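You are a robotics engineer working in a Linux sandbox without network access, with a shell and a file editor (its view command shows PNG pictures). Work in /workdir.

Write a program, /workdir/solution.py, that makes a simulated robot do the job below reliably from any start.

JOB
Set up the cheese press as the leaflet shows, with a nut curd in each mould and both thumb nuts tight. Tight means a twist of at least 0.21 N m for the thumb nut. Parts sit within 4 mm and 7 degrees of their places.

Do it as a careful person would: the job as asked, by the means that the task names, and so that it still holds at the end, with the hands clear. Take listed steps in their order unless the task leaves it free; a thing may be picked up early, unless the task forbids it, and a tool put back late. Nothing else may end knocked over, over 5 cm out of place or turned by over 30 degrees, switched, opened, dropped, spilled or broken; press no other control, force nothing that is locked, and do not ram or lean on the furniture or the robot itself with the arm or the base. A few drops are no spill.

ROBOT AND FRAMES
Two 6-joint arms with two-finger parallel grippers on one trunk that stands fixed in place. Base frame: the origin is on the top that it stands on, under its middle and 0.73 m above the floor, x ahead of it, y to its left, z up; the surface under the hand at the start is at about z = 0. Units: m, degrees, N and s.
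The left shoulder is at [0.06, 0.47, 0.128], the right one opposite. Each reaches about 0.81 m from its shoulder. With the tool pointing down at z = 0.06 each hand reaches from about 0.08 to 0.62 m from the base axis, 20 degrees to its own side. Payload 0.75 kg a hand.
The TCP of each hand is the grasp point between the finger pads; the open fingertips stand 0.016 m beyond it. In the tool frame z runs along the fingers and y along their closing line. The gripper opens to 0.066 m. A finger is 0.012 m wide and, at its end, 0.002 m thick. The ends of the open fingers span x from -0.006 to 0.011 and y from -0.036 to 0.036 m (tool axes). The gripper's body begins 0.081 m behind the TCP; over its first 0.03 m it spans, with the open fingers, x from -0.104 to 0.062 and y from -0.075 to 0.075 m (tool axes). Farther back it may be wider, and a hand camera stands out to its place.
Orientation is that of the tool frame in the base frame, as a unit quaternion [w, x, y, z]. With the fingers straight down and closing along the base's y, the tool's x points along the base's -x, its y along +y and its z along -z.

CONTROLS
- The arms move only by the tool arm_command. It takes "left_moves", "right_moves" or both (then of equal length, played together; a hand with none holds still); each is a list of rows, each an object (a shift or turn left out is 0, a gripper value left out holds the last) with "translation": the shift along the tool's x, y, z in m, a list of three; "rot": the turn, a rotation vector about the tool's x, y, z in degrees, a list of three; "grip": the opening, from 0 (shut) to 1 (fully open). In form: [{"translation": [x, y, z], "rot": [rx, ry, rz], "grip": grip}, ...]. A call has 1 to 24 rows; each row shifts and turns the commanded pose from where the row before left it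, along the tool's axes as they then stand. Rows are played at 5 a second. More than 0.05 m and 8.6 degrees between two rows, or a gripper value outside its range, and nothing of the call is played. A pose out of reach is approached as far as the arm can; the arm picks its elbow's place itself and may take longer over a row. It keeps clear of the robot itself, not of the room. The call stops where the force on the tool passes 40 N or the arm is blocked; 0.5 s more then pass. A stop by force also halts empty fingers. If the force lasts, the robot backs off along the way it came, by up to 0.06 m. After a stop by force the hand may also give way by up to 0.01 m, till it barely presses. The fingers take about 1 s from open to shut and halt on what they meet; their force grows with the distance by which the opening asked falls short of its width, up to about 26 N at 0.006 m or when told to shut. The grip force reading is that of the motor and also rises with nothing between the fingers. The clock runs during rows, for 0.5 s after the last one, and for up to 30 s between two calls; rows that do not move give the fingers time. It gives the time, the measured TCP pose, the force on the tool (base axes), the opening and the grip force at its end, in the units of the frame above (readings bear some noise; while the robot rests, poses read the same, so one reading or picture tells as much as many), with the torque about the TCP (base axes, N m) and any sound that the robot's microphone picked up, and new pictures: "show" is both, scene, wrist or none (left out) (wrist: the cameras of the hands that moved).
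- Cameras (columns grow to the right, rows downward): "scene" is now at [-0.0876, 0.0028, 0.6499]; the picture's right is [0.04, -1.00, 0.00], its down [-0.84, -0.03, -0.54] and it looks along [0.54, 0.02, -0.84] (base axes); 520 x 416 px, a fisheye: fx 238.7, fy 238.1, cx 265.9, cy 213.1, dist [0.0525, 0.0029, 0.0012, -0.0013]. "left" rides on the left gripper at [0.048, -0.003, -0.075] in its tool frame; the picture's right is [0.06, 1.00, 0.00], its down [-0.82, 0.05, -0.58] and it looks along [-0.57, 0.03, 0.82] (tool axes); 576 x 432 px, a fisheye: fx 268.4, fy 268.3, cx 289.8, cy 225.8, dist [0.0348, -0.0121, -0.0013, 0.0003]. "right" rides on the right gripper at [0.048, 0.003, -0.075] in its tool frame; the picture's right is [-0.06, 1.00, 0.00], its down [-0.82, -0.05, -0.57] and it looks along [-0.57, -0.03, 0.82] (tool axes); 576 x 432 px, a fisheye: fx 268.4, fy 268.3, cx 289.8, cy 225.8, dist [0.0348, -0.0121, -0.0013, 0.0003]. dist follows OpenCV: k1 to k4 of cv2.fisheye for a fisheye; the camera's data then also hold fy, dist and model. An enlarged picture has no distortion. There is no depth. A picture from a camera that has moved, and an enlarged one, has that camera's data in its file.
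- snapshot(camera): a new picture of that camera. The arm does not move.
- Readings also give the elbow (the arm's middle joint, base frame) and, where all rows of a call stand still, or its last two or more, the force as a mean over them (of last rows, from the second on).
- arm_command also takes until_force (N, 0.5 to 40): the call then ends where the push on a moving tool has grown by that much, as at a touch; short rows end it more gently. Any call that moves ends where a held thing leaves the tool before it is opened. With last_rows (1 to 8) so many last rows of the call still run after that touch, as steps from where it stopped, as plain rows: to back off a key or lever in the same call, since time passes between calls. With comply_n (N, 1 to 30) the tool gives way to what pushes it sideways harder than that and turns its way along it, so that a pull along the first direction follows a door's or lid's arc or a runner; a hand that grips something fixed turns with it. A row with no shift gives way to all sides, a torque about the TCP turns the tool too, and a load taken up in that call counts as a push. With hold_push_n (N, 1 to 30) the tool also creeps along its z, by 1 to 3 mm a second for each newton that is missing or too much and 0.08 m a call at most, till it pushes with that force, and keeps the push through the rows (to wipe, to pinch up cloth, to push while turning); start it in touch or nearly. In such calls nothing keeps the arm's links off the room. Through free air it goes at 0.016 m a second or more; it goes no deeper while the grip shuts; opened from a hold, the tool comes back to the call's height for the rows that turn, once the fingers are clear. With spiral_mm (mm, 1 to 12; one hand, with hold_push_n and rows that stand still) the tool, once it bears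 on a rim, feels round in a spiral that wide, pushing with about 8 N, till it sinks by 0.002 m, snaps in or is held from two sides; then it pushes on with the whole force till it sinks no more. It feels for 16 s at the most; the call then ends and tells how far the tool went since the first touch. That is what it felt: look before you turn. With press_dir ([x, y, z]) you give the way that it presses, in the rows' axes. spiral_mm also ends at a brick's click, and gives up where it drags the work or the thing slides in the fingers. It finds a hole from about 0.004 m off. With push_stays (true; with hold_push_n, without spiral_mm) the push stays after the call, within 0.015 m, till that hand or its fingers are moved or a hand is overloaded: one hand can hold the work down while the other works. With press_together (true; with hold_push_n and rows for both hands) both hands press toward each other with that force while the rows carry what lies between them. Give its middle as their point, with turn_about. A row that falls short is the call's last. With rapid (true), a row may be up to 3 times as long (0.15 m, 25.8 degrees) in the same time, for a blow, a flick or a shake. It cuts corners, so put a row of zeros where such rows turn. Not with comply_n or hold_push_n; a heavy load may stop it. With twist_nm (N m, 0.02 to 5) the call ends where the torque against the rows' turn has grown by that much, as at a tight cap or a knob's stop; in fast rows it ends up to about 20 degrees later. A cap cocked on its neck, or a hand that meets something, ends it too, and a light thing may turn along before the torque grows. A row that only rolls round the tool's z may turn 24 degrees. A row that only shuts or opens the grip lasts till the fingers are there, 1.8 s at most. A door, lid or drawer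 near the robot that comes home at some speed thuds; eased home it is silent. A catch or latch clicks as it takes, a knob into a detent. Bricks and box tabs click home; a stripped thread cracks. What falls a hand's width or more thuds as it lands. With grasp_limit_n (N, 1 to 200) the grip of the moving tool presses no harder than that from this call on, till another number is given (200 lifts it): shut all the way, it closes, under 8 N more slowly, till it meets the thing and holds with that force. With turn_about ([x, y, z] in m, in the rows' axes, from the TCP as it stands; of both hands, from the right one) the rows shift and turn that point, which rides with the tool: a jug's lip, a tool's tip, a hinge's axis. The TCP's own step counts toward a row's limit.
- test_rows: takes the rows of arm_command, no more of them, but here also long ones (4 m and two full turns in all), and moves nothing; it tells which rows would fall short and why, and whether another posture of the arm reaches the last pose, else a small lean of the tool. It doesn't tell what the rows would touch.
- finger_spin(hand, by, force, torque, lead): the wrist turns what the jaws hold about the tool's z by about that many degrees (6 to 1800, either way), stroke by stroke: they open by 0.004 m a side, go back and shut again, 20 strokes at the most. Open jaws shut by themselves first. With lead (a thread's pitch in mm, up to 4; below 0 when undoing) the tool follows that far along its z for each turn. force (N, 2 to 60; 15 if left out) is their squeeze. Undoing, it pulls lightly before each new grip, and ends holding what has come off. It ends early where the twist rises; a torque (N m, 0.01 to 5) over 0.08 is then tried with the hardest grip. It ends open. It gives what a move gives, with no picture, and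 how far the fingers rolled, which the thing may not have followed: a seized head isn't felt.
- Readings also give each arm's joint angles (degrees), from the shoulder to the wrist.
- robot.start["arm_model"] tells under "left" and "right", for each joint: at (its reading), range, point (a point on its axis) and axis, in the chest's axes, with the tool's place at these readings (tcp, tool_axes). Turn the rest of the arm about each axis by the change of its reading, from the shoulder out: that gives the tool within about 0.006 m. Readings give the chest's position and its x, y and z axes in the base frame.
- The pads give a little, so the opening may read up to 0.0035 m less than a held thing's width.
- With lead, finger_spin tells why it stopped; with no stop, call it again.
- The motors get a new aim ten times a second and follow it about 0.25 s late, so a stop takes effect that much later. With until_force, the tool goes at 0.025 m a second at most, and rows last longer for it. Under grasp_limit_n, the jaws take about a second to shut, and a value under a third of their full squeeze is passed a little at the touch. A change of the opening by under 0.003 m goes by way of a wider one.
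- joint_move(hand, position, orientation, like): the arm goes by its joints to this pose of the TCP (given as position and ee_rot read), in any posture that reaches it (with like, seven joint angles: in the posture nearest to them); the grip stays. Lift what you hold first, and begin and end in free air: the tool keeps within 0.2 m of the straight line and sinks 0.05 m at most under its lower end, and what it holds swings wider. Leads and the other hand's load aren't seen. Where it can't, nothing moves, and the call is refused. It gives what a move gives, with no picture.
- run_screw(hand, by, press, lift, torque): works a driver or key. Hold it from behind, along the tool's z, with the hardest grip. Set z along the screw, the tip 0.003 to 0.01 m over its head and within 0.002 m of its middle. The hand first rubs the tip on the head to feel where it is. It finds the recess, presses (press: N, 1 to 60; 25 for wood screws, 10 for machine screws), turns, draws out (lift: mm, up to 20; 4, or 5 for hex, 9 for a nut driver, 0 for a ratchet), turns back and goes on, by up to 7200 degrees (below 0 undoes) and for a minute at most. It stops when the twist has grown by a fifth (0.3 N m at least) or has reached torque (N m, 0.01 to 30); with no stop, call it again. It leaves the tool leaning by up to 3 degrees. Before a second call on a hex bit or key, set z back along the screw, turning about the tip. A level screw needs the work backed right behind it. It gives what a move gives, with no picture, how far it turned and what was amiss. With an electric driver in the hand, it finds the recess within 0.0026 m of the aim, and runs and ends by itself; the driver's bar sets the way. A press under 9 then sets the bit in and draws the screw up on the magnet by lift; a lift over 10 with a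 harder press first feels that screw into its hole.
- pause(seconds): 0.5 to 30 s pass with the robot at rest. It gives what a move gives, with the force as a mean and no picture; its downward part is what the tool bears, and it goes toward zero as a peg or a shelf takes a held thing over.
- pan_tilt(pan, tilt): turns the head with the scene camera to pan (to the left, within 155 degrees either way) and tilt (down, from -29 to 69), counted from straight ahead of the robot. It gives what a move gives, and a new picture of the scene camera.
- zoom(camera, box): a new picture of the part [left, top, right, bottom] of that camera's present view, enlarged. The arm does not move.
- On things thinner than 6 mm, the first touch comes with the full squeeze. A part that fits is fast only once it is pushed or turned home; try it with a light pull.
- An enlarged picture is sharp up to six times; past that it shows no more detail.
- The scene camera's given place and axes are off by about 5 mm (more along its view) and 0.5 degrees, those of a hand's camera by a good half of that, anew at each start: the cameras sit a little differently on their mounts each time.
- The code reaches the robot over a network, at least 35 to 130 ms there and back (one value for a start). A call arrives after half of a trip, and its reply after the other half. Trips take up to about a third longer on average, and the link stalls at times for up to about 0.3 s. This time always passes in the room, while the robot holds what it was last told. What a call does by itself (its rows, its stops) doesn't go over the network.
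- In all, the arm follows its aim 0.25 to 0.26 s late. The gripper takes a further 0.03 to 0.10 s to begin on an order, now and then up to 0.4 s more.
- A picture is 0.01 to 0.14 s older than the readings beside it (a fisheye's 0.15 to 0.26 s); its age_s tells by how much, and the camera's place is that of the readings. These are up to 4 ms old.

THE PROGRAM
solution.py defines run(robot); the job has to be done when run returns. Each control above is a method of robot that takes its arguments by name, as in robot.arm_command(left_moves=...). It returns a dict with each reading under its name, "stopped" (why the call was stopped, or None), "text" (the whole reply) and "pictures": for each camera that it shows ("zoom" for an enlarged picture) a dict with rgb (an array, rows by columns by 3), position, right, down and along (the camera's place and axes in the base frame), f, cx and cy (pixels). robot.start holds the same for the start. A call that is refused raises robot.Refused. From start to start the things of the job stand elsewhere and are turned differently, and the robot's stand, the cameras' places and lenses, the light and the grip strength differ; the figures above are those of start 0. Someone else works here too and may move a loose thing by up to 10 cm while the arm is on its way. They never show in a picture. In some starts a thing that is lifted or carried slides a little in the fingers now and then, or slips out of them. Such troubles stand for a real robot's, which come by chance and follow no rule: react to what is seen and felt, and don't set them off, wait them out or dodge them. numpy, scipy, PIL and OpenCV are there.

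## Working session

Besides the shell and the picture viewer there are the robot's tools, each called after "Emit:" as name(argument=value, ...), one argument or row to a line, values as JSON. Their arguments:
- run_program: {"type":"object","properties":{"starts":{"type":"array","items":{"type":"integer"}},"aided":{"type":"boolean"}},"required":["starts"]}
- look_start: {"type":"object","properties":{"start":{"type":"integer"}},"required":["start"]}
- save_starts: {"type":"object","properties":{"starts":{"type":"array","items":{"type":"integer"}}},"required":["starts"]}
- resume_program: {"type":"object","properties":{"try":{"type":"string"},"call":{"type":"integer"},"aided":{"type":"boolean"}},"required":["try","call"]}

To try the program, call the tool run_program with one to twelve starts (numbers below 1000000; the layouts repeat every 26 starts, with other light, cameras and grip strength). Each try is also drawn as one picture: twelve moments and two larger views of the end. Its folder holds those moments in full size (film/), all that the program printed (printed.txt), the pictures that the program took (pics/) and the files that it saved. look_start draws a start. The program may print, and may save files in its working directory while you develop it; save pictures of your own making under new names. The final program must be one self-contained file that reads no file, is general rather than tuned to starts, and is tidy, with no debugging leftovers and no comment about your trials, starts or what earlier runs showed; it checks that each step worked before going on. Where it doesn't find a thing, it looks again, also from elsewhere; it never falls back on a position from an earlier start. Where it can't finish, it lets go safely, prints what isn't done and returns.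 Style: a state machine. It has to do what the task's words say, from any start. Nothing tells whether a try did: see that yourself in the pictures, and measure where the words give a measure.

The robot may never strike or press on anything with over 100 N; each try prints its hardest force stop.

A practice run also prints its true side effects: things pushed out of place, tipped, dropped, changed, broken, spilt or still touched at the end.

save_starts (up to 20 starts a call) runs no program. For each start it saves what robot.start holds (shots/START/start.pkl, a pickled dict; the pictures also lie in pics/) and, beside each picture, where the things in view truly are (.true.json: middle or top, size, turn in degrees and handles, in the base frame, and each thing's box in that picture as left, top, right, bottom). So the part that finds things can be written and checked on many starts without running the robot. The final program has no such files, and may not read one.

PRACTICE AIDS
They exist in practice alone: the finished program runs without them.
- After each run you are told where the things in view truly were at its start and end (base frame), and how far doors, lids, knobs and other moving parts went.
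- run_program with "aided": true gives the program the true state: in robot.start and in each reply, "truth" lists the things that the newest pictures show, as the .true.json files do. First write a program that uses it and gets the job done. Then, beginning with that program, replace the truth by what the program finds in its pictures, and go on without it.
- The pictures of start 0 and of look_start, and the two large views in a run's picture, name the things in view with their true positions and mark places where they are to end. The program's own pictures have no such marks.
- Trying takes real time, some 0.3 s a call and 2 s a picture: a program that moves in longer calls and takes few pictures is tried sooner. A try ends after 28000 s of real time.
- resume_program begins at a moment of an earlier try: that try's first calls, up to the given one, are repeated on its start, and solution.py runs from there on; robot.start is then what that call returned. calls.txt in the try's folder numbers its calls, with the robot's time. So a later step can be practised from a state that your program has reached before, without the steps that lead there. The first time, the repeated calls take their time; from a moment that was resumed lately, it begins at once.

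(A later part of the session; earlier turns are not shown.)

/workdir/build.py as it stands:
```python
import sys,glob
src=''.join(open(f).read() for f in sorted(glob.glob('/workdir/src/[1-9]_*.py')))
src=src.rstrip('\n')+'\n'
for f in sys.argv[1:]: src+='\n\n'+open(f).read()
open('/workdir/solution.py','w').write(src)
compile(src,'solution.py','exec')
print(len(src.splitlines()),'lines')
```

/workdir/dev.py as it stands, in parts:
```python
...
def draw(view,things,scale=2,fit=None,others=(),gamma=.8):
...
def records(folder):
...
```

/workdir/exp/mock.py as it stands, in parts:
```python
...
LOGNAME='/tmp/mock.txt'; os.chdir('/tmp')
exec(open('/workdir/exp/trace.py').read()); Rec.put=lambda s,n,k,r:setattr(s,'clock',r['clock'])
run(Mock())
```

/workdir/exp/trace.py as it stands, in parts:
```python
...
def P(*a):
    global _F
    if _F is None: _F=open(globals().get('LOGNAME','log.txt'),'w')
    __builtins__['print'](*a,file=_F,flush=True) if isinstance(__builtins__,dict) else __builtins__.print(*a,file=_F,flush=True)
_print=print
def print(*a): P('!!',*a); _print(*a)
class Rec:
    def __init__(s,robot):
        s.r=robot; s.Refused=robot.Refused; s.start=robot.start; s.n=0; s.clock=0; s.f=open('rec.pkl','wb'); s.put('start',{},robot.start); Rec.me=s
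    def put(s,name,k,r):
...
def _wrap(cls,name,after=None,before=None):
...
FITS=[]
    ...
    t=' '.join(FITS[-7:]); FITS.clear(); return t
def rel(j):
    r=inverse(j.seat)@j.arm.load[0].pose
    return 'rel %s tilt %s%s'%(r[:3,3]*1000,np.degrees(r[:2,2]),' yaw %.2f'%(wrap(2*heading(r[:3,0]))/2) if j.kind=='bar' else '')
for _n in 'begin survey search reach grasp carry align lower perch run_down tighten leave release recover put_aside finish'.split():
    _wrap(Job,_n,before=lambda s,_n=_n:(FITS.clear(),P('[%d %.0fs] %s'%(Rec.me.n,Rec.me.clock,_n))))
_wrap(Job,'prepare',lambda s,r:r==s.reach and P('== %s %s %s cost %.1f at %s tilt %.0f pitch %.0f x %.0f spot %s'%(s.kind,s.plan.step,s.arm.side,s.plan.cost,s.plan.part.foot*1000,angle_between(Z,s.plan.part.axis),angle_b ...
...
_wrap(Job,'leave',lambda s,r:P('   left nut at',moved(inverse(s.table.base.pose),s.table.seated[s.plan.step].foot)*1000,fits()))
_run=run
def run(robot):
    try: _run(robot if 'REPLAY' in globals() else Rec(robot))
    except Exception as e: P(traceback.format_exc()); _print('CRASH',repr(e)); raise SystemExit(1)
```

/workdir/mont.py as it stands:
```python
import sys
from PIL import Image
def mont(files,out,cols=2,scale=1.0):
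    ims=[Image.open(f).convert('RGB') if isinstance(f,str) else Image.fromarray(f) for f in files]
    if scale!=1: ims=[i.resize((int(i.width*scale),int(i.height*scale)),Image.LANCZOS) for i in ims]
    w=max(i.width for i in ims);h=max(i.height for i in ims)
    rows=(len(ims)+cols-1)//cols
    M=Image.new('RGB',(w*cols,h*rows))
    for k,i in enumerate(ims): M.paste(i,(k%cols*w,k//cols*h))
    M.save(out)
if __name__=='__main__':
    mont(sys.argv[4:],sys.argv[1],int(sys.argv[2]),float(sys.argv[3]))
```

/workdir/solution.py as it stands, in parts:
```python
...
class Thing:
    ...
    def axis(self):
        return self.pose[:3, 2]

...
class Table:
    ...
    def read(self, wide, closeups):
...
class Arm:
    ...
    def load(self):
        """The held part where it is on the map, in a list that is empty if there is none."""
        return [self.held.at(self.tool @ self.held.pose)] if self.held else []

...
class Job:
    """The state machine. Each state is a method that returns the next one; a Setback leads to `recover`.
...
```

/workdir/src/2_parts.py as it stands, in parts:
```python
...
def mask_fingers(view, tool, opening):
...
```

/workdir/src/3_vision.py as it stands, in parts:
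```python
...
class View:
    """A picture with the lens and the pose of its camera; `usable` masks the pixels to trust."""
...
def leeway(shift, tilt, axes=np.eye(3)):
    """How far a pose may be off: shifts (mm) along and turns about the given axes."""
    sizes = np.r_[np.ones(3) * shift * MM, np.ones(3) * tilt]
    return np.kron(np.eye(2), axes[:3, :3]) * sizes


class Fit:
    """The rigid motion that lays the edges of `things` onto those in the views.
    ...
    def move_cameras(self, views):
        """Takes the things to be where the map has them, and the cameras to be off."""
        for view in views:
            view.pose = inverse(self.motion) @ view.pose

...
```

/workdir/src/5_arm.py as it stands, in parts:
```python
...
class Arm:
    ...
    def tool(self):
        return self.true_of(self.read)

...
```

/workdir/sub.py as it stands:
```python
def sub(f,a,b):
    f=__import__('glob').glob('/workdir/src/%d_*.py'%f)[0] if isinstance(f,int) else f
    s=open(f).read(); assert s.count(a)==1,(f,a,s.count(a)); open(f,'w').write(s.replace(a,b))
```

Emit:
run_program(
  starts=[26,28,32],
)

```text
start 26: the program ran to its end; ended at 141 s after 132 calls; force stops 0; side effects: press disc is still touched; picture: runs/023_start26/film.png
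truly, at the start (base frame, m): press base middle [0.244, -0.188, 0.083], turned -100.0 degrees; drain disc middle [0.209, 0.179, 0.015], turned 125.0 degrees; drain disc middle [0.31, -0.369, 0.015], turned 46.0 degrees; cheese mould middle [0.418, 0.256, 0.035], turned -14.0 degrees; cheese mould middle [0.527, -0.401, 0.025], turned 159.0 degrees; nut curd middle [0.294, 0.003, 0.024], turned -63.0 degrees; nut curd middle [0.204, -0.019, 0.024], turned -178.0 degrees; wooden follower middle [0.373, 0.183, 0.028], turned 84.0 degrees; wooden follower middle [0.207, -0.44, 0.028], turned -165.0 degrees; press spring middle [0.459, -0.044, 0.022], turned 65.0 degrees; press spring middle [0.398, -0.402, 0.022], turned 111.0 degrees; cross bar middle [0.41, -0.067, 0.016], turned 91.0 degrees; thumb nut middle [0.311, 0.247, 0.018], turned -25.0 degrees; thumb nut middle [0.34, -0.474, 0.01], turned -155.0 degrees; green prep board middle [0.342, -0.102, 0.005], turned -91.0 degrees; leaflet middle [0.624, -0.084, 0.133], turned -90.0 degrees
truly, at the end (base frame, m): press base middle [0.244, -0.188, 0.083], turned -100.0 degrees; drain disc middle [0.308, 0.387, 0.235], turned 96.0 degrees; drain disc middle [0.237, -0.229, 0.031], turned 105.0 degrees; cheese mould middle [0.418, 0.256, 0.035], turned -14.0 degrees; cheese mould middle [0.527, -0.401, 0.025], turned 159.0 degrees; nut curd middle [0.294, 0.003, 0.024], turned -63.0 degrees; nut curd middle [0.204, -0.019, 0.024], turned -178.0 degrees; wooden follower middle [0.373, 0.183, 0.028], turned 84.0 degrees; wooden follower middle [0.207, -0.44, 0.028], turned -165.0 degrees; press spring middle [0.459, -0.044, 0.022], turned 65.0 degrees; press spring middle [0.398, -0.402, 0.022], turned 111.0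 degrees; cross bar middle [0.41, -0.067, 0.016], turned 91.0 degrees; thumb nut middle [0.311, 0.247, 0.018], turned -25.0 degrees; thumb nut middle [0.34, -0.474, 0.01], turned -155.0 degrees; cream cloth middle [0.357, 0.4, 0.009], its own corners [[0.234, 0.305, 0.001], [0.241, 0.456, 0.001], [0.479, 0.5, 0.001], [0.478, 0.34, 0.001]], 43% lying open; red cloth middle [0.339, -0.614, 0.005], its own corners [[0.474, -0.544, 0.001], [0.467, -0.689, 0.001], [0.217, -0.715, 0.001], [0.209, -0.578, 0.001]], 56% lying open
Setback in carry: the disc sits badly in the fingers
Setback in put_aside: there is no place to set the disc down
Setback in put_aside: there is no place to set the disc down
Setback in put_aside: there is no place to set the disc down
Setback in put_aside: there is no place to set the disc down
Setback in put_aside: there is no place to set the disc down
Setback in put_aside: there is no place to set the disc down
Setback in put_aside: there is no place to set the disc down
Not done: a disc is not on the press.
Not done: a mould is not on the press.
Not done: a mould is not on the press.
Not done: a curd is not on the press.
Not done: a curd is not on the press.
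Not done: a follower is not on the press.
Not done: a follower is not on the press.
Not done: a bar is not on the press.
Not done: a spring is not on the press.
Not done: a spring is not on the press.
Not done: a nut is not on the press.
Not done: a nut is not on the press.
Not done: a thumb nut is not tight.
Not done: a thumb nut is not tight.

start 28: the program ran to its end; ended at 1133 s after 1200 calls; force stops 0; side effects: none; picture: runs/023_start28/film.png
truly, at the start (base frame, m): press base middle [0.298, -0.059, 0.083], turned -91.0 degrees; drain disc middle [0.136, 0.12, 0.005], turned 21.0 degrees; drain disc middle [0.282, -0.338, 0.015], turned 115.0 degrees; cheese mould middle [0.429, 0.157, 0.035], turned 109.0 degrees; cheese mould middle [0.405, -0.406, 0.035], turned 124.0 degrees; nut curd middle [0.349, 0.226, 0.024], turned 14.0 degrees; nut curd middle [0.172, -0.125, 0.021], turned 62.0 degrees; wooden follower middle [0.282, 0.274, 0.028], turned 172.0 degrees; wooden follower middle [0.205, -0.304, 0.028], turned -14.0 degrees; press spring middle [0.289, 0.141, 0.022], turned -127.0 degrees; press spring middle [0.163, -0.016, 0.008], turned -91.0 degrees; cross bar middle [0.418, -0.062, 0.016], turned -91.0 degrees; thumb nut middle [0.497, 0.291, 0.018], turned -75.0 degrees; thumb nut middle [0.47, -0.141, 0.018], turned -3.0 degrees; green prep board middle [0.343, -0.06, 0.005], turned -91.0 degrees; leaflet middle [0.629, -0.019, 0.133], turned -89.0 degrees
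truly, at the end (base frame, m): press base middle [0.298, -0.059, 0.083], turned -91.0 degrees; cheese mould middle [0.297, -0.101, 0.051], turned 125.0 degrees; cheese mould middle [0.298, -0.018, 0.051], turned 109.0 degrees; wooden follower middle [0.299, -0.018, 0.082], turned -178.0 degrees; wooden follower middle [0.298, -0.1, 0.082], turned -16.0 degrees; press spring middle [0.289, 0.141, 0.022], turned -127.0 degrees; press spring middle [0.163, -0.016, 0.008], turned -91.0 degrees; cross bar middle [0.347, -0.323, 0.016], turned 178.0 degrees; thumb nut middle [0.497, 0.291, 0.018], turned -75.0 degrees; thumb nut middle [0.47, -0.142, 0.018], turned -3.0 degrees; cream cloth middle [0.357, 0.45, 0.009], its own corners [[0.234, 0.355, 0.001], [0.241, 0.506, 0.001], [0.479, 0.551, 0.001], [0.478, 0.39, 0.001]], 43% lying open; red cloth middle [0.34, -0.564, 0.005], its own corners [[0.475, -0.494, 0.001], [0.468, -0.639, 0.001], [0.217, -0.665, 0.001], [0.21, -0.528, 0.001]], 56% lying open; green prep board middle [0.343, -0.06, 0.005], turned -91.0 degrees
Setback in align: the bar cannot be steered over its place
Setback in align: the bar cannot be steered over its place
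Setback in align: the bar cannot be steered over its place
Setback in align: the bar cannot be steered over its place
Setback in align: the right arm out of reach
Not done: a bar is not on the press.
Not done: a spring is not on the press.
Not done: a spring is not on the press.
Not done: a nut is not on the press.
Not done: a nut is not on the press.
Not done: a thumb nut is not tight.
Not done: a thumb nut is not tight.

start 32: the program ran to its end; ended at 1056 s after 843 calls; force stops 0; side effects: none; picture: runs/023_start32/film.png
truly, at the start (base frame, m): press base middle [0.283, 0.055, 0.083], turned -80.0 degrees; drain disc middle [0.179, 0.285, 0.012], turned 142.0 degrees; drain disc middle [0.178, -0.282, 0.012], turned 86.0 degrees; cheese mould middle [0.299, 0.283, 0.035], turned 89.0 degrees; cheese mould middle [0.536, -0.343, 0.03], turned -31.0 degrees; nut curd middle [0.161, 0.178, 0.014], turned -145.0 degrees; nut curd middle [0.158, -0.101, 0.014], turned 153.0 degrees; wooden follower middle [0.395, 0.152, 0.028], turned -88.0 degrees; wooden follower middle [0.43, -0.265, 0.028], turned -27.0 degrees; press spring middle [0.338, 0.369, 0.012], turned 130.0 degrees; press spring middle [0.309, -0.178, 0.022], turned -59.0 degrees; cross bar middle [0.425, -0.01, 0.016], turned -90.0 degrees; thumb nut middle [0.498, 0.325, 0.018], turned -4.0 degrees; thumb nut middle [0.347, -0.124, 0.018], turned 86.0 degrees; red cloth middle [0.339, -0.514, 0.005], its own corners [[0.474, -0.444, 0.001], [0.467, -0.589, 0.001], [0.217, -0.615, 0.001], [0.209, -0.478, 0.001]], 56% lying open; cream cloth middle [0.357, 0.5, 0.009], its own corners [[0.234, 0.405, 0.001], [0.241, 0.556, 0.001], [0.479, 0.6, 0.001], [0.478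, 0.44, 0.001]], 43% lying open
truly, at the end (base frame, m): press base middle [0.283, 0.055, 0.083], turned -80.0 degrees; cheese mould middle [0.289, 0.013, 0.051], turned 108.0 degrees; cheese mould middle [0.278, 0.096, 0.051], turned 26.0 degrees; wooden follower middle [0.278, 0.096, 0.082], turned -69.0 degrees; wooden follower middle [0.288, 0.013, 0.082], turned -37.0 degrees; press spring middle [0.265, 0.154, 0.124], turned 141.0 degrees; press spring middle [0.3, -0.044, 0.124], turned -68.0 degrees; cross bar middle [0.283, 0.054, 0.106], turned -81.0 degrees; thumb nut middle [0.266, 0.154, 0.144], turned -98.0 degrees; thumb nut middle [0.3, -0.043, 0.144], turned -159.0 degrees; cream cloth middle [0.357, 0.5, 0.009], its own corners [[0.234, 0.405, 0.001], [0.241, 0.556, 0.001], [0.479, 0.6, 0.001], [0.478, 0.44, 0.001]], 43% lying open; red cloth middle [0.339, -0.514, 0.005], its own corners [[0.474, -0.444, 0.001], [0.467, -0.589, 0.001], [0.217, -0.615, 0.001], [0.209, -0.478, 0.001]], 56% lying open
Setback in reach: the disc is no longer where it was
The press is set up and both thumb nuts are tight.
```

```bash
cd /workdir; head -c 5200 runs/023_start26/log.txt | grep -v "^      \(align\|lower\)" | cut -c1-260 | head -40; echo; grep -A8 "== disc" runs/023_start26/log.txt | tail -10 | cut -c1-260
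```

```text
[0 0s] begin
   map 13 of 13 [('base', 247, -198, 83, 0), ('bar', 412, -76, 16, 0), ('disc', 212, 171, 15, 0), ('disc', 313, -378, 15, 0), ('curd', 296, -7, 24, 0), ('curd', 206, -28, 24, 0), ('follower', 209, -449, 28, 0), ('follower', 376, 174, 28, 0), ('mould', 421, 247
== disc ('disc', -1) right cost 0.1 at [ 312.9 -378.5   10. ] tilt 0 pitch 0 x 3 spot None
[13 8s] reach
   part 16 off [ -3.6  -1.1 -51.1] all:0.81/327[-1.6,-1.1,0.5] disc:0.84/93[-0.2,-0.,-0.,] col0.98
   part 18 off [ -1.6  -0.4 -18.7] all:0.81/269[-0.1,-0.1,0.1] disc:0.80/107[-0.,-0.1,-0.,] col0.98
   part 20 off [-1.6 -0.1 -4.5] all:0.84/227[0.1,0.2,-0.3] disc:0.82/109[0.,,0.,-0.1] col0.98
   part 22 off [-0.5  0.3 -0.6] all:0.84/213[0.,,0.2,-0.,] disc:0.82/110[0.,0.,-0.] col0.98
[22 33s] grasp
   held 25 w 45.6 [ 3.1  0.  18.8] [0.1 0.2] all:0.80/196[0.2,-0.2,0.3] disc:0.83/94[-0.1,-0.1,-0.1]
[25 36s] carry
[27 43s] align
   meas 28 rel [ 0.2 -0.1 27.8] tilt [0.6 0.4] miss 0.2 held [ 3.1 -0.  18.7] all:0.72/211[-0.7,-0.4,-0.1] disc:0.89/94[0.,0.,0.1] base:0.84/167[-0.,,0.2,-0.,]
   meas 34 rel [ 0.  -0.4  9.6] tilt [0.1 0.2] miss 0.4 held [ 3.2 -0.  18.6] all:0.69/197[-0.1,-0.2,-0.2] disc:0.88/92[0.,0.,0.1] base:0.85/172[-0.,,0.2,-0.1]
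[34 48s] lower
[40 54s] release
   released 43 [-40.8  -0.1  16. ] all:0.70/350[0.4,0.2,0.1] base:0.77/210[-0.2,0.3,0.,] disc:0.72/96[0.2,-0.,,0.,]
[43 59s] survey
   seat ('disc', -1) OK disc:0.92/248[-0.2,-0.3,-0.1] col0.99
   map 12 of 12 []
== disc None left cost 5.3 at [212.1 170.6  10. ] tilt 0 pitch 0 x 3 spot [135.   54.3   0. ]
[53 64s] reach
   part 56 off [ -5.7   7.  -52.9] all:0.83/418[-6.8,0.2,-0.7] disc:0.86/85[-0.2,-0.1,-0.,] col0.98
   part 58 off [ -1.3   0.5 -18.2] all:0.81/405[0.,-0.2,-0.1] disc:0.90/106[0.1,-0.,-0.,] col0.98
   part 60 off [-1.   0.4 -4.7] all:0.80/394[0.1,0.1,-0.,] disc:0.89/107[0.,0.,-0.] col0.98
   part 62 off [-0.2  0.4  0.5] all:0.79/385[-0.1,-0.2,0.2] disc:0.90/109[0.,-0.,0.] col0.98
[62 91s] grasp
   held 65 w 46.8 [ 2.4 -0.2 16.8] [ 0.1 -0.1] all:0.84/260[-0.3,0.1,0.4] disc:0.86/92[-0.3,0.1,0.1]
[65 95s] carry
!! Setback in carry: the disc sits badly in the fingers
[65 95s] recover
[68 100s] survey
   map 11 of 12 []
[78 106s] put_aside
!! Setback in put_aside: there is no place to set the disc down
[78 106s] recover
[78 106s] survey
   map 11 of 12 []
[87 111s] put_aside
!! Setback in put_aside: there is no place to set the disc down

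--
== disc None left cost 5.3 at [212.1 170.6  10. ] tilt 0 pitch 0 x 3 spot [135.   54.3   0. ]
[53 64s] reach
   part 56 off [ -5.7   7.  -52.9] all:0.83/418[-6.8,0.2,-0.7] disc:0.86/85[-0.2,-0.1,-0.,] col0.98
   part 58 off [ -1.3   0.5 -18.2] all:0.81/405[0.,-0.2,-0.1] disc:0.90/106[0.1,-0.,-0.,] col0.98
   part 60 off [-1.   0.4 -4.7] all:0.80/394[0.1,0.1,-0.,] disc:0.89/107[0.,0.,-0.] col0.98
   part 62 off [-0.2  0.4  0.5] all:0.79/385[-0.1,-0.2,0.2] disc:0.90/109[0.,-0.,0.] col0.98
[62 91s] grasp
   held 65 w 46.8 [ 2.4 -0.2 16.8] [ 0.1 -0.1] all:0.84/260[-0.3,0.1,0.4] disc:0.86/92[-0.3,0.1,0.1]
[65 95s] carry
```

```bash
cd /workdir && grep -A45 -m1 "== bar" runs/023_start28/log.txt | grep -v "^      \(align\|lower\)" | cut -c1-330; echo; grep  "seat\|stroke\|left nut\|map\|!!" runs/023_start32/log.txt | cut -c1-330
```

```text
== bar ('bar', 0) right cost 0.1 at [417.8 -48.6  10.2] tilt 0 pitch 0 x 3 spot None
[480 554s] reach
   part 484 off [ -0.    1.2 -46.2] all:0.64/308[1.1,-0.8,-0.8] bar:0.92/138[0.,-0.7,0.,] col0.73
   part 486 off [ -1.1   0.1 -18.5] all:0.71/267[0.7,-0.3,1.1] bar:0.92/145[0.1,0.7,0.1] col0.76
   part 488 off [-0.4  0.9 -4.6] all:0.75/238[-0.,-0.1,-0.,] bar:0.94/144[-0.,-0.4,0.,] col0.74
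   part 490 off [1.  1.4 0.9] all:0.77/232[0.1,0.,-0.,] bar:0.94/142[0.,-0.,0.] col0.70
[490 571s] grasp
   held 493 w 29.2 [ 1.3 -0.  16.9] [-0.1 -0. ] all:0.52/161[-0.1,-0.3,0.3] bar:0.96/119[0.,,0.1,-0.1]
[493 574s] carry
[494 578s] align
   meas 500 rel [-2.  -3.9 62.4] tilt [ 0.5 -0.1] yaw 0.58 miss 5.3 held [ 2.7 -3.1 19.5] all:0.78/131[-0.1,-0.3,-1.3] bar:0.96/119[0.,0.,0.] all:0.70/257[-0.4,-0.4,-1.9] press:0.57/911[0.7,-0.5,-1.3] press:0.49/1015[0.2,0.7,2.,] bar:0.75/638[3.,-1.6,-2.6]
   meas 507 rel [-0.4 -2.2 58.5] tilt [0.3 0. ] yaw 0.06 miss 2.4 held [ 2.6 -3.  19.8] all:0.68/156[0.2,0.4,-0.7] bar:0.33/127[-0.3,0.5,0.1] bar:0.95/119[-2.9,1.7,2.5] all:0.69/257[0.2,-0.5,-1.,] press:0.57/904[-0.1,-0.,-0.2] press:0.50/992[0.1,0.8,2.2] bar:0.75/644[2.8,-1.6,-2.9]
   meas 514 rel [ 2.8 -3.8 73.4] tilt [-3.6  1. ] yaw 2.60 miss 8.9 held [ 0.1 -6.4 23.2] all:0.80/137[2.1,-0.3,-0.4] bar:0.39/123[-1.3,0.3,-0.1] bar:0.59/142[-0.4,-0.6,-7.4] all:0.71/256[0.1,-0.3,-0.9] press:0.57/916[0.1,-0.1,-0.4] press:0.50/1093[0.3,1.,2.3] bar:0.52/644[3.8,2.6,4.,]
   meas 527 rel [ 4.6 -1.7 42.5] tilt [-7.2 -0.2] yaw -0.23 miss 5.7 held [-3.9 -7.4 37.7] all:0.59/192[-0.6,-0.2,-0.3] bar:0.24/137[-0.5,0.1,0.1] bar:0.54/152[-1.4,,2.1,-15.3] all:0.68/257[0.,-0.2,-0.9] press:0.58/903[0.1,-0.7,-0.6] press:0.48/1031[0.2,0.7,2.3] bar:0.33/581[2.4,-0.1,0.2]
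   meas 534 rel [ 0.  -0.3 73.2] tilt [-0.1  0.3] yaw -0.68 miss 1.5 held [-4.9 -6.5 36.2] all:0.54/201[0.2,0.,-0.3] bar:0.52/151[-2.,-0.1,-0.4] bar:0.54/153[-0.6,-3.8,-7.,] all:0.70/259[0.3,-0.2,-0.7] press:0.58/920[-0.3,0.3,0.1] press:0.50/1056[0.3,0.8,2.3] bar:0.31/619[1.5,1.2,1.8]
   meas 542 rel [ 0.5  1.2 59.6] tilt [ 0.6 -1.1] yaw -0.53 miss 2.1 held [-5.2 -5.2 35.2] all:0.58/203[-0.1,-0.5,-0.4] bar:0.55/150[-1.6,0.1,-0.4] bar:0.53/152[-0.3,2.3,-6.8] all:0.69/258[0.,-0.3,-0.7] press:0.59/899[-0.3,0.2,-0.,] press:0.49/982[0.2,0.9,2.6] bar:0.33/647[0.6,0.2,1.3]
   meas 549 rel [-2.8 -1.9 69.8] tilt [0.7 0.4] yaw -0.17 miss 3.6 held [-2.  -4.9 35.6] all:0.58/195[-0.9,0.,-0.5] bar:0.51/148[-0.8,-0.1,-0.1] bar:0.52/152[0.1,-1.,-4.1] all:0.69/257[0.,-0.2,-0.7] press:0.58/922[-0.3,0.3,0.1] press:0.49/1044[0.3,0.8,2.4] bar:0.33/627[0.4,-2.8,0.4]
   meas 557 rel [-0.2  1.5 58.2] tilt [ 0.7 -0.5] yaw -0.04 miss 1.6 held [-2.3 -4.3 35. ] all:0.63/187[0.5,0.1,-0.3] bar:0.51/150[-0.4,0.1,-0.1] bar:0.53/150[0.1,-3.9,-2.2] all:0.69/258[-0.,-0.2,-0.7] press:0.58/897[-0.,-0.1,-0.4] press:0.49/971[0.3,0.8,2.5] bar:0.34/650[-0.1,0.,,0.7]
   meas 564 rel [-0.3  1.5 70.2] tilt [-1.  0.] yaw 0.05 miss 1.6 held [-1.8 -4.1 35.1] all:0.64/171[-0.4,-0.3,-0.4] bar:0.53/148[-0.1,-0.1,0.2] bar:0.53/150[-0.2,-3.,,1.,] all:0.69/257[-0.1,-0.1,-0.8] press:0.58/916[-0.3,0.3,0.1] press:0.43/1042[0.4,0.2,1.2] bar:0.34/622[-0.1,-0.6,-0.2]
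   meas 576 rel [ 1.3 -0.4 61.7] tilt [2.6 0.4] yaw -0.26 miss 1.5 held [-1.9 -3.7 30.8] all:0.63/192[-1.2,-0.1,-0.6] bar:0.53/149[0.1,-0.1,0.3] bar:0.54/148[-0.,-1.5,1.1] all:0.69/259[0.1,-0.2,-0.7] press:0.58/898[0.4,-0.3,-1.,] press:0.49/972[0.2,1.,2.6] bar:0.36/661[-0.5,1.1,3.9]
!! Setback in align: the bar cannot be steered over its place
[577 622s] recover
[580 626s] survey
   seat ('bar', 0) NOT SEEN bar:0.17/332[0.2,0.,0.,] col0.01
   map 4 of 5 []
[590 633s] put_aside
[590 633s] carry
[591 643s] align

   map 13 of 13 [('base', 284, 59, 83, 0), ('bar', 426, -6, 16, 0), ('disc', 179, -279, 11, 16), ('disc', 180, 290, 11, 17), ('curd', 158, -97, 14, 0), ('curd', 161, 182, 14, 0), ('follower', 431, -261, 28, 0), ('follower', 396, 156, 28, 0), ('mould', 300, 288, 35, 0), ('mould', 537, -340, 30, 12), ('spring', 339, 373, 12, 0), (
   seat ('disc', -1) OK disc:0.92/217[0.1,-0.,,0.,] col0.99
   map 12 of 12 []
!! Setback in reach: the disc is no longer where it was
   map 12 of 12 [('disc', 132, 344, 5, 0)]
   seat ('disc', 1) OK disc:0.93/171[0.2,0.2,0.,] col0.98
   map 11 of 11 []
   seat ('mould', -1) OK mould:0.86/313[0.,,0.2,-0.4] col1.00
   map 10 of 10 []
   seat ('mould', 1) OK mould:0.88/264[0.1,0.,-0.3] col0.99
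   map 9 of 9 []
   seat ('curd', 1) OK curd:0.78/34[0.1,-1.4,-0.1] col0.88
   map 8 of 8 []
   seat ('curd', -1) OK curd:0.71/40[-0.2,0.7,-0.1] col0.94
   map 7 of 7 []
   seat ('follower', 1) OK follower:0.77/135[0.,0.2,0.2] col0.85
   map 6 of 6 []
   seat ('follower', -1) OK follower:0.75/114[-0.3,-0.7,-0.1] col0.93
   map 5 of 5 []
   seat ('bar', 0) OK bar:0.93/354[-0.1,0.4,0.,] col0.90
   map 4 of 4 []
   seat ('spring', 1) OK spring:0.73/50[0.1,0.5,0.1] col0.64
   map 3 of 3 []
   seat ('spring', -1) OK spring:0.71/48[0.7,-0.4,0.3] col0.77
   map 2 of 2 []
   seat ('nut', 1) OK nut:0.64/78[-0.1,0.6,0.1] col0.88
   map 1 of 1 []
   seat ('nut', -1) OK nut:0.68/75[-0.1,0.5,-0.,] col0.92
   map 0 of 0 []
== perch ('nut', -1) right stroke 280 lean 1 [  62.6   27.7   66.6   -3.4   84.7 -136.8]
   stroke 680 280:0.03/27 -280:-0.01/43 tool [0.9 0.8 4.3]
   stroke 683 280:0.07/28 -280:-0.02/44 tool [0.7 0.6 5.2]
   stroke 686 280:0.04/27 -280:-0.01/43 tool [0.2 1.1 7. ]
   stroke 689 280:0.01/28 -280:0.01/44 tool [0.3 0.1 7.1]
   stroke 692 280:0.01/28 -280:-0.01/43 tool [-0.   0.2  6.7]
   stroke 695 280:0.05/28 -280:-0.07/43 tool [0.1 0.2 7.4]
   stroke 698 273:0.01/27 -273:-0.03/43 tool [-0.1  0.4  7.3]
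   left nut at [-100.9   -0.2  127.5] all:0.70/382[-0.7,0.2,-0.5] press:0.74/391[0.4,-0.5,0.5] nut:0.61/72[-0.4,0.4,-0.2]
   map 0 of 0 []
== perch ('nut', 1) left stroke 280 lean 1 [ -56.3    4.3  100.    -2.2   74.4 -139.7]
   stroke 726 280:0.08/27 -280:-0.01/44 tool [ 0.3 -0.6  5.4]
   stroke 729 280:0.05/27 -280:0.00/43 tool [ 0.4 -0.6  5.7]
   stroke 732 280:0.03/27 -280:-0.01/43 tool [ 0.5 -0.5  6.2]
   stroke 735 280:0.07/27 -280:-0.02/44 tool [-0.3 -0.2  6. ]
   stroke 738 280:0.05/28 -280:0.02/44 tool [ 0.3 -0.5  6.1]
   stroke 741 280:0.07/27 -280:0.00/43 tool [-0.1  0.1  6.2]
   stroke 744 272:0.06/27 -272:-0.02/43 tool [ 0.2 -0.6  6.3]
   stroke 770 3:0.03/43 3:0.04/43 3:0.02/43 3:0.05/43 3:0.03/43 3:0.00/43 -18:-0.01/43 18:0.08/27 18:0.05/27 18:0.05/27 18:0.07/27 18:0.08/27 18:0.03/27 18:0.08/27 18:0.05/27 18:0.05/27 18:0.09/27 18:0.07/27 18:0.04/27 18:0.08/27 18:0.04/27 18:0.04/27 18:0.08/27 -288:-0.01/43 tool [-0.3 -0.5  6.3]
   stroke 780 18:0.16/27 16:0.20/27 11:0.31/27 3:0.23/27 3:0.32/27 3:0.32/27 3:0.38/27 -56:-0.02/44 tool [-0.4  0.1  6.3]
   left nut at [ 99.3  -0.4 128.6] all:0.67/266[0.1,0.1,-0.2] press:0.64/210[-0.1,-0.6,-0.5] nut:0.65/75[0.2,0.2,1.9]
   map 0 of 0 []
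== perch ('nut', -1) right stroke 280 lean 1 [  62.5   27.6   67.9   -3.2   83.1 -136.6]
   stroke 829 3:0.01/47 3:-0.02/47 3:-0.01/47 3:0.05/47 3:0.01/47 3:-0.01/47 -18:-0.04/47 18:0.22/27 6:0.19/27 6:0.19/27 10:0.19/27 10:0.22/27 6:0.26/27 4:0.28/27 3:0.25/26 3:0.27/26 4:0.29/26 3:0.29/26 3:0.33/26 -75:0.00/43 tool [ 0.6 -0.2  5.3]
   left nut at [-100.6    0.2  127. ] all:0.72/388[-0.7,-0.2,-0.4] press:0.73/398[0.3,-0.3,0.5] nut:0.67/72[-0.4,0.3,-0.2]
   map 0 of 0 []
!! The press is set up and both thumb nuts are tight.
```

```bash
cd /workdir && cat > exp/state.py <<'E'
# ---- dev: snapshots of the job's state
import types,io,pickle,sys,zlib
def _mod():
    m=sys.modules['sol']=types.ModuleType('sol')
    for n,c in list(globals().items()):
        if isinstance(c,type) and n in 'Tube Block Wires Thing View Table Arm Job Plan Perch Stance Sighting Part'.split(): c.__module__='sol'; setattr(m,n,c)
def dump_job(j):
    _mod(); b=io.BytesIO(); p=pickle.Pickler(b)
    p.persistent_id=lambda o:'robot' if o is j.robot else 'img' if isinstance(o,np.ndarray) and o.size>300000 else None
    p.dump(j); return zlib.compress(b.getvalue(),1)
def load_job(data,robot):
    _mod(); u=pickle.Unpickler(io.BytesIO(zlib.decompress(data))); u.persistent_load=lambda i:robot if i=='robot' else None; return u.load()
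E
python3 - <<'E'
from sub import sub
t='exp/trace.py'
sub(t,"(FITS.clear(),P('[%d %.0fs] %s'%(Rec.me.n,Rec.me.clock,_n)))","_enter(s,_n)")
sub(t,"def rel(j):","""_S=open('states.pkl','wb')
def _enter(j,name):
    FITS.clear(); P('[%d %.0fs] %s'%(Rec.me.n,Rec.me.clock,name)); pickle.dump((Rec.me.n,name,dump_job(j)),_S); _S.flush()
def rel(j):""")
sub(t,"s.n=0; s.clock=0","s.n=globals().get('N0',0); s.clock=0")
sub(t,"try: _run(robot if 'REPLAY' in globals() else Rec(robot))","try: _resume(Rec(robot)) if 'STATE' in globals() else _run(Rec(robot))")
sub(t,"_run=run\n","""def _resume(robot):
    j=load_job(STATE,robot); j.begin=getattr(j,STATE_NAME)
    for k,v in vars(Job(robot)).items(): vars(j).setdefault(k,v)
    if 'PATCH' in globals(): PATCH(j)
    j.run()
_run=run
""")
sub('exp/mock.py',"exec(open('/workdir/exp/trace.py').read())","exec(open('/workdir/exp/trace.py').read())\ndump_job=lambda j:b''")
open('build.py','w').write('''import sys,glob,pickle
src=''.join(open(f).read() for f in sorted(glob.glob('/workdir/src/[1-9]_*.py')))
src=src.rstrip('\\n')+'\\n'
for f in sys.argv[1:]:
    if ':' in f:
        d,n,name=f.split(':'); F=open(d+'/states.pkl','rb')
        while True:
            a,b,data=pickle.load(F)
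            if a==int(n) and b==name: break
        src+='\\nSTATE=%r\\nSTATE_NAME=%r\\nN0=%s\\n'%(data,name,n); continue
    if f=='exp/trace.py': src+='\\n\\n'+open('exp/state.py').read()
    src+='\\n\\n'+open(f).read()
open('/workdir/solution.py','w').write(src)
compile(src,'solution.py','exec')
print(len(src.splitlines()),'lines')
''')
open('dev.py','a').write('''exec(open('/workdir/exp/state.py').read())
class Replay:
    class Refused(Exception): pass
    def __init__(s,folder,n=0,stop=10**9):
        s.it=records(folder); s.start=next(s.it)[2]; s.n=0; s.stop=stop
        for _ in range(n): next(s.it); s.n+=1
    def __getattr__(s,name):
        def call(**k):
            if s.n>=s.stop: raise KeyboardInterrupt
            n,kk,r=next(s.it); s.n+=1
            if n!=name: print('DIVERGED',s.n,n,name); raise KeyboardInterrupt
            return r
        return call
def job_at(folder,n,name=None,n0=0):
    F=open(folder+'/states.pkl','rb')
    while True:
        a,b,data=pickle.load(F)
        if a==n and name in(None,b): return load_job(data,Replay(folder,n-n0))
''')
E
cat > exp/x.py <<'E'
exec(open('dev.py').read())
r=Replay('/workdir/runs/023_start28',0,520); os.makedirs('/tmp/r',exist_ok=True); os.chdir('/tmp/r')
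exec(open('/workdir/exp/trace.py').read())
_wrap(Table,'survey',lambda T,r:_print('base',T.base.foot*1000,np.degrees(T.base.axis[:2]),'board',T.board.foot*1000))
try: run(r)
except KeyboardInterrupt: pass
E
python3 -c "exec(open('exp/x.py').read())"; cp /tmp/r/states.pkl runs/023_start28/; grep "released\|seat " /tmp/r/log.txt | cut -c1-200
```

```text
base [297.8 -47.5  10.1] [-0. -0.] board [342.2 -47.8   0. ]
base [297.8 -47.5  10.3] [-0.   0.1] board [342.2 -47.7   0. ]
base [297.9 -47.6  10.3] [-0.  0.] board [342.2 -47.7   0. ]
base [298.  -47.7   9.9] [ 0.1 -0. ] board [342.2 -47.7   0. ]
base [298.1 -47.8   9.6] [ 0.2 -0. ] board [342.2 -47.7   0. ]
base [298.6 -47.9   8.8] [-0.1 -0. ] board [342.2 -47.7   0. ]
base [299.5 -47.9   7.5] [-0.4 -0.3] board [342.2 -47.7   0. ]
base [299.8 -47.9   7. ] [-0.1 -0.8] board [342.2 -47.7   0. ]
base [299.8 -47.8   6.8] [ 0.  -0.6] board [342.2 -47.7   0. ]
   released 56 [-41.3   0.1  16.1] all:0.83/486[-0.1,-0.2,-0.1] base:0.79/223[0.,,0.1,-0.3] disc:0.78/98[-0.1,-0.3,0.3]
   seat ('disc', -1) OK disc:0.93/153[0.2,0.1,-0.,] col0.99
   released 109 [42.1  0.  16.1] all:0.80/471[-0.2,-0.3,1.2] press:0.81/260[0.1,-0.,,0.7] disc:0.82/94[-0.1,1.1,-0.2]
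   seat ('disc', 1) OK disc:0.92/213[0.2,-0.1,0.,] col0.99
   released 149 [43.4  0.7 16.1] all:0.74/648[-0.3,0.2,-0.6] press:0.74/312[-0.,-0.2,-0.5] mould:0.76/163[-0.7,1.5,0.5]
   seat ('mould', 1) OK mould:0.83/300[0.,-0.2,-0.2] col1.00
   released 214 [-41.6   0.   16.2] all:0.85/550[-0.6,-0.2,0.,] press:0.79/277[0.,0.1,0.1] mould:0.89/149[0.1,-0.3,-0.1]
   seat ('mould', -1) OK mould:0.80/231[0.1,0.1,-0.3] col0.99
   released 263 [45.   1.5 26.5] all:0.73/580[-0.7,-0.6,0.1] press:0.72/427[-0.2,0.1,0.7] curd:0.71/38[-0.8,1.7,-0.,]
   seat ('curd', 1) OK curd:0.74/35[-0.4,-1.1,-0.2] col0.94
   released 305 [-43.3   0.8  26.2] all:0.77/533[-0.9,0.6,0.3] press:0.78/412[-0.3,-0.,,0.5] curd:0.52/38[-0.7,-1.8,-0.1]
   seat ('curd', -1) OK curd:0.70/26[-0.9,-0.4,-0.3] col0.91
   released 418 [43.2 -0.3 54.3] all:0.60/537[-0.2,-1.4,0.4] press:0.60/373[-0.3,-0.3,1.3] follower:0.48/109[1.1,-0.4,0.5]
   seat ('follower', 1) OK follower:0.62/152[-0.7,-0.6,0.2] col0.88
   released 469 [-40.6  -0.4  54.1] all:0.64/570[-0.4,1.,,0.5] press:0.69/388[-0.2,-0.1,-0.,] follower:0.56/121[0.5,1.3,0.4]
   seat ('follower', -1) OK follower:0.69/94[-0.2,0.2,0.2] col0.90
```

```bash
cd /workdir && grep -n "release\|== " /tmp/r/log.txt | cut -c1-100 | head -12; cat > exp/x.py <<'E'
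exec(open('dev.py').read())
ims=[]
d='runs/023_start28'
R={i:r for i,(n,k,r) in enumerate(records(d)) if i in(109,149,263)}
for n in R:
    j=job_at(d,n,'survey'); a=j.arm; T=j.table
    v=View(R[n]['pictures'][a.side],a.side); v.pose=a.tool@a.mount; mask_fingers(v,a.tool,a.opening)
    Fit([v],T.press,leeway(1,.3),T.base.foot).move_cameras([v])
    ims.append(draw(v,T.things,2)[100:800,150:1000])
mont(ims[:2],'v/a.png',2,1)
E
python3 -c "exec(open('exp/x.py').read())"
```

```text
3:== disc ('disc', -1) right cost 0.2 at [ 283.8 -326.5   10. ] tilt 0 pitch 0 x 3 spot None
38:[53 68s] release
39:   released 56 [-41.3   0.1  16.1] all:0.83/486[-0.1,-0.2,-0.1] base:0.79/223[0.,,0.1,-0.3] disc:
43:== disc ('disc', 1) left cost 0.2 at [133.7 130.9   0. ] tilt 0 pitch 0 x 3 spot None
78:[106 129s] release
79:   released 109 [42.1  0.  16.1] all:0.80/471[-0.2,-0.3,1.2] press:0.81/260[0.1,-0.,,0.7] disc:0.
83:== mould ('mould', 1) right cost -0.4 at [ 407.1 -394.    10. ] tilt 0 pitch 0 x 3 spot None
106:[146 179s] release
107:   released 149 [43.4  0.7 16.1] all:0.74/648[-0.3,0.2,-0.6] press:0.74/312[-0.,-0.2,-0.5] mould
111:== mould ('mould', -1) left cost 3.3 at [427.9 170.6   9.9] tilt 0 pitch 15 x 12 spot None
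158:[211 252s] release
159:   released 214 [-41.6   0.   16.2] all:0.85/550[-0.6,-0.2,0.,] press:0.79/277[0.,0.1,0.1] mould
```

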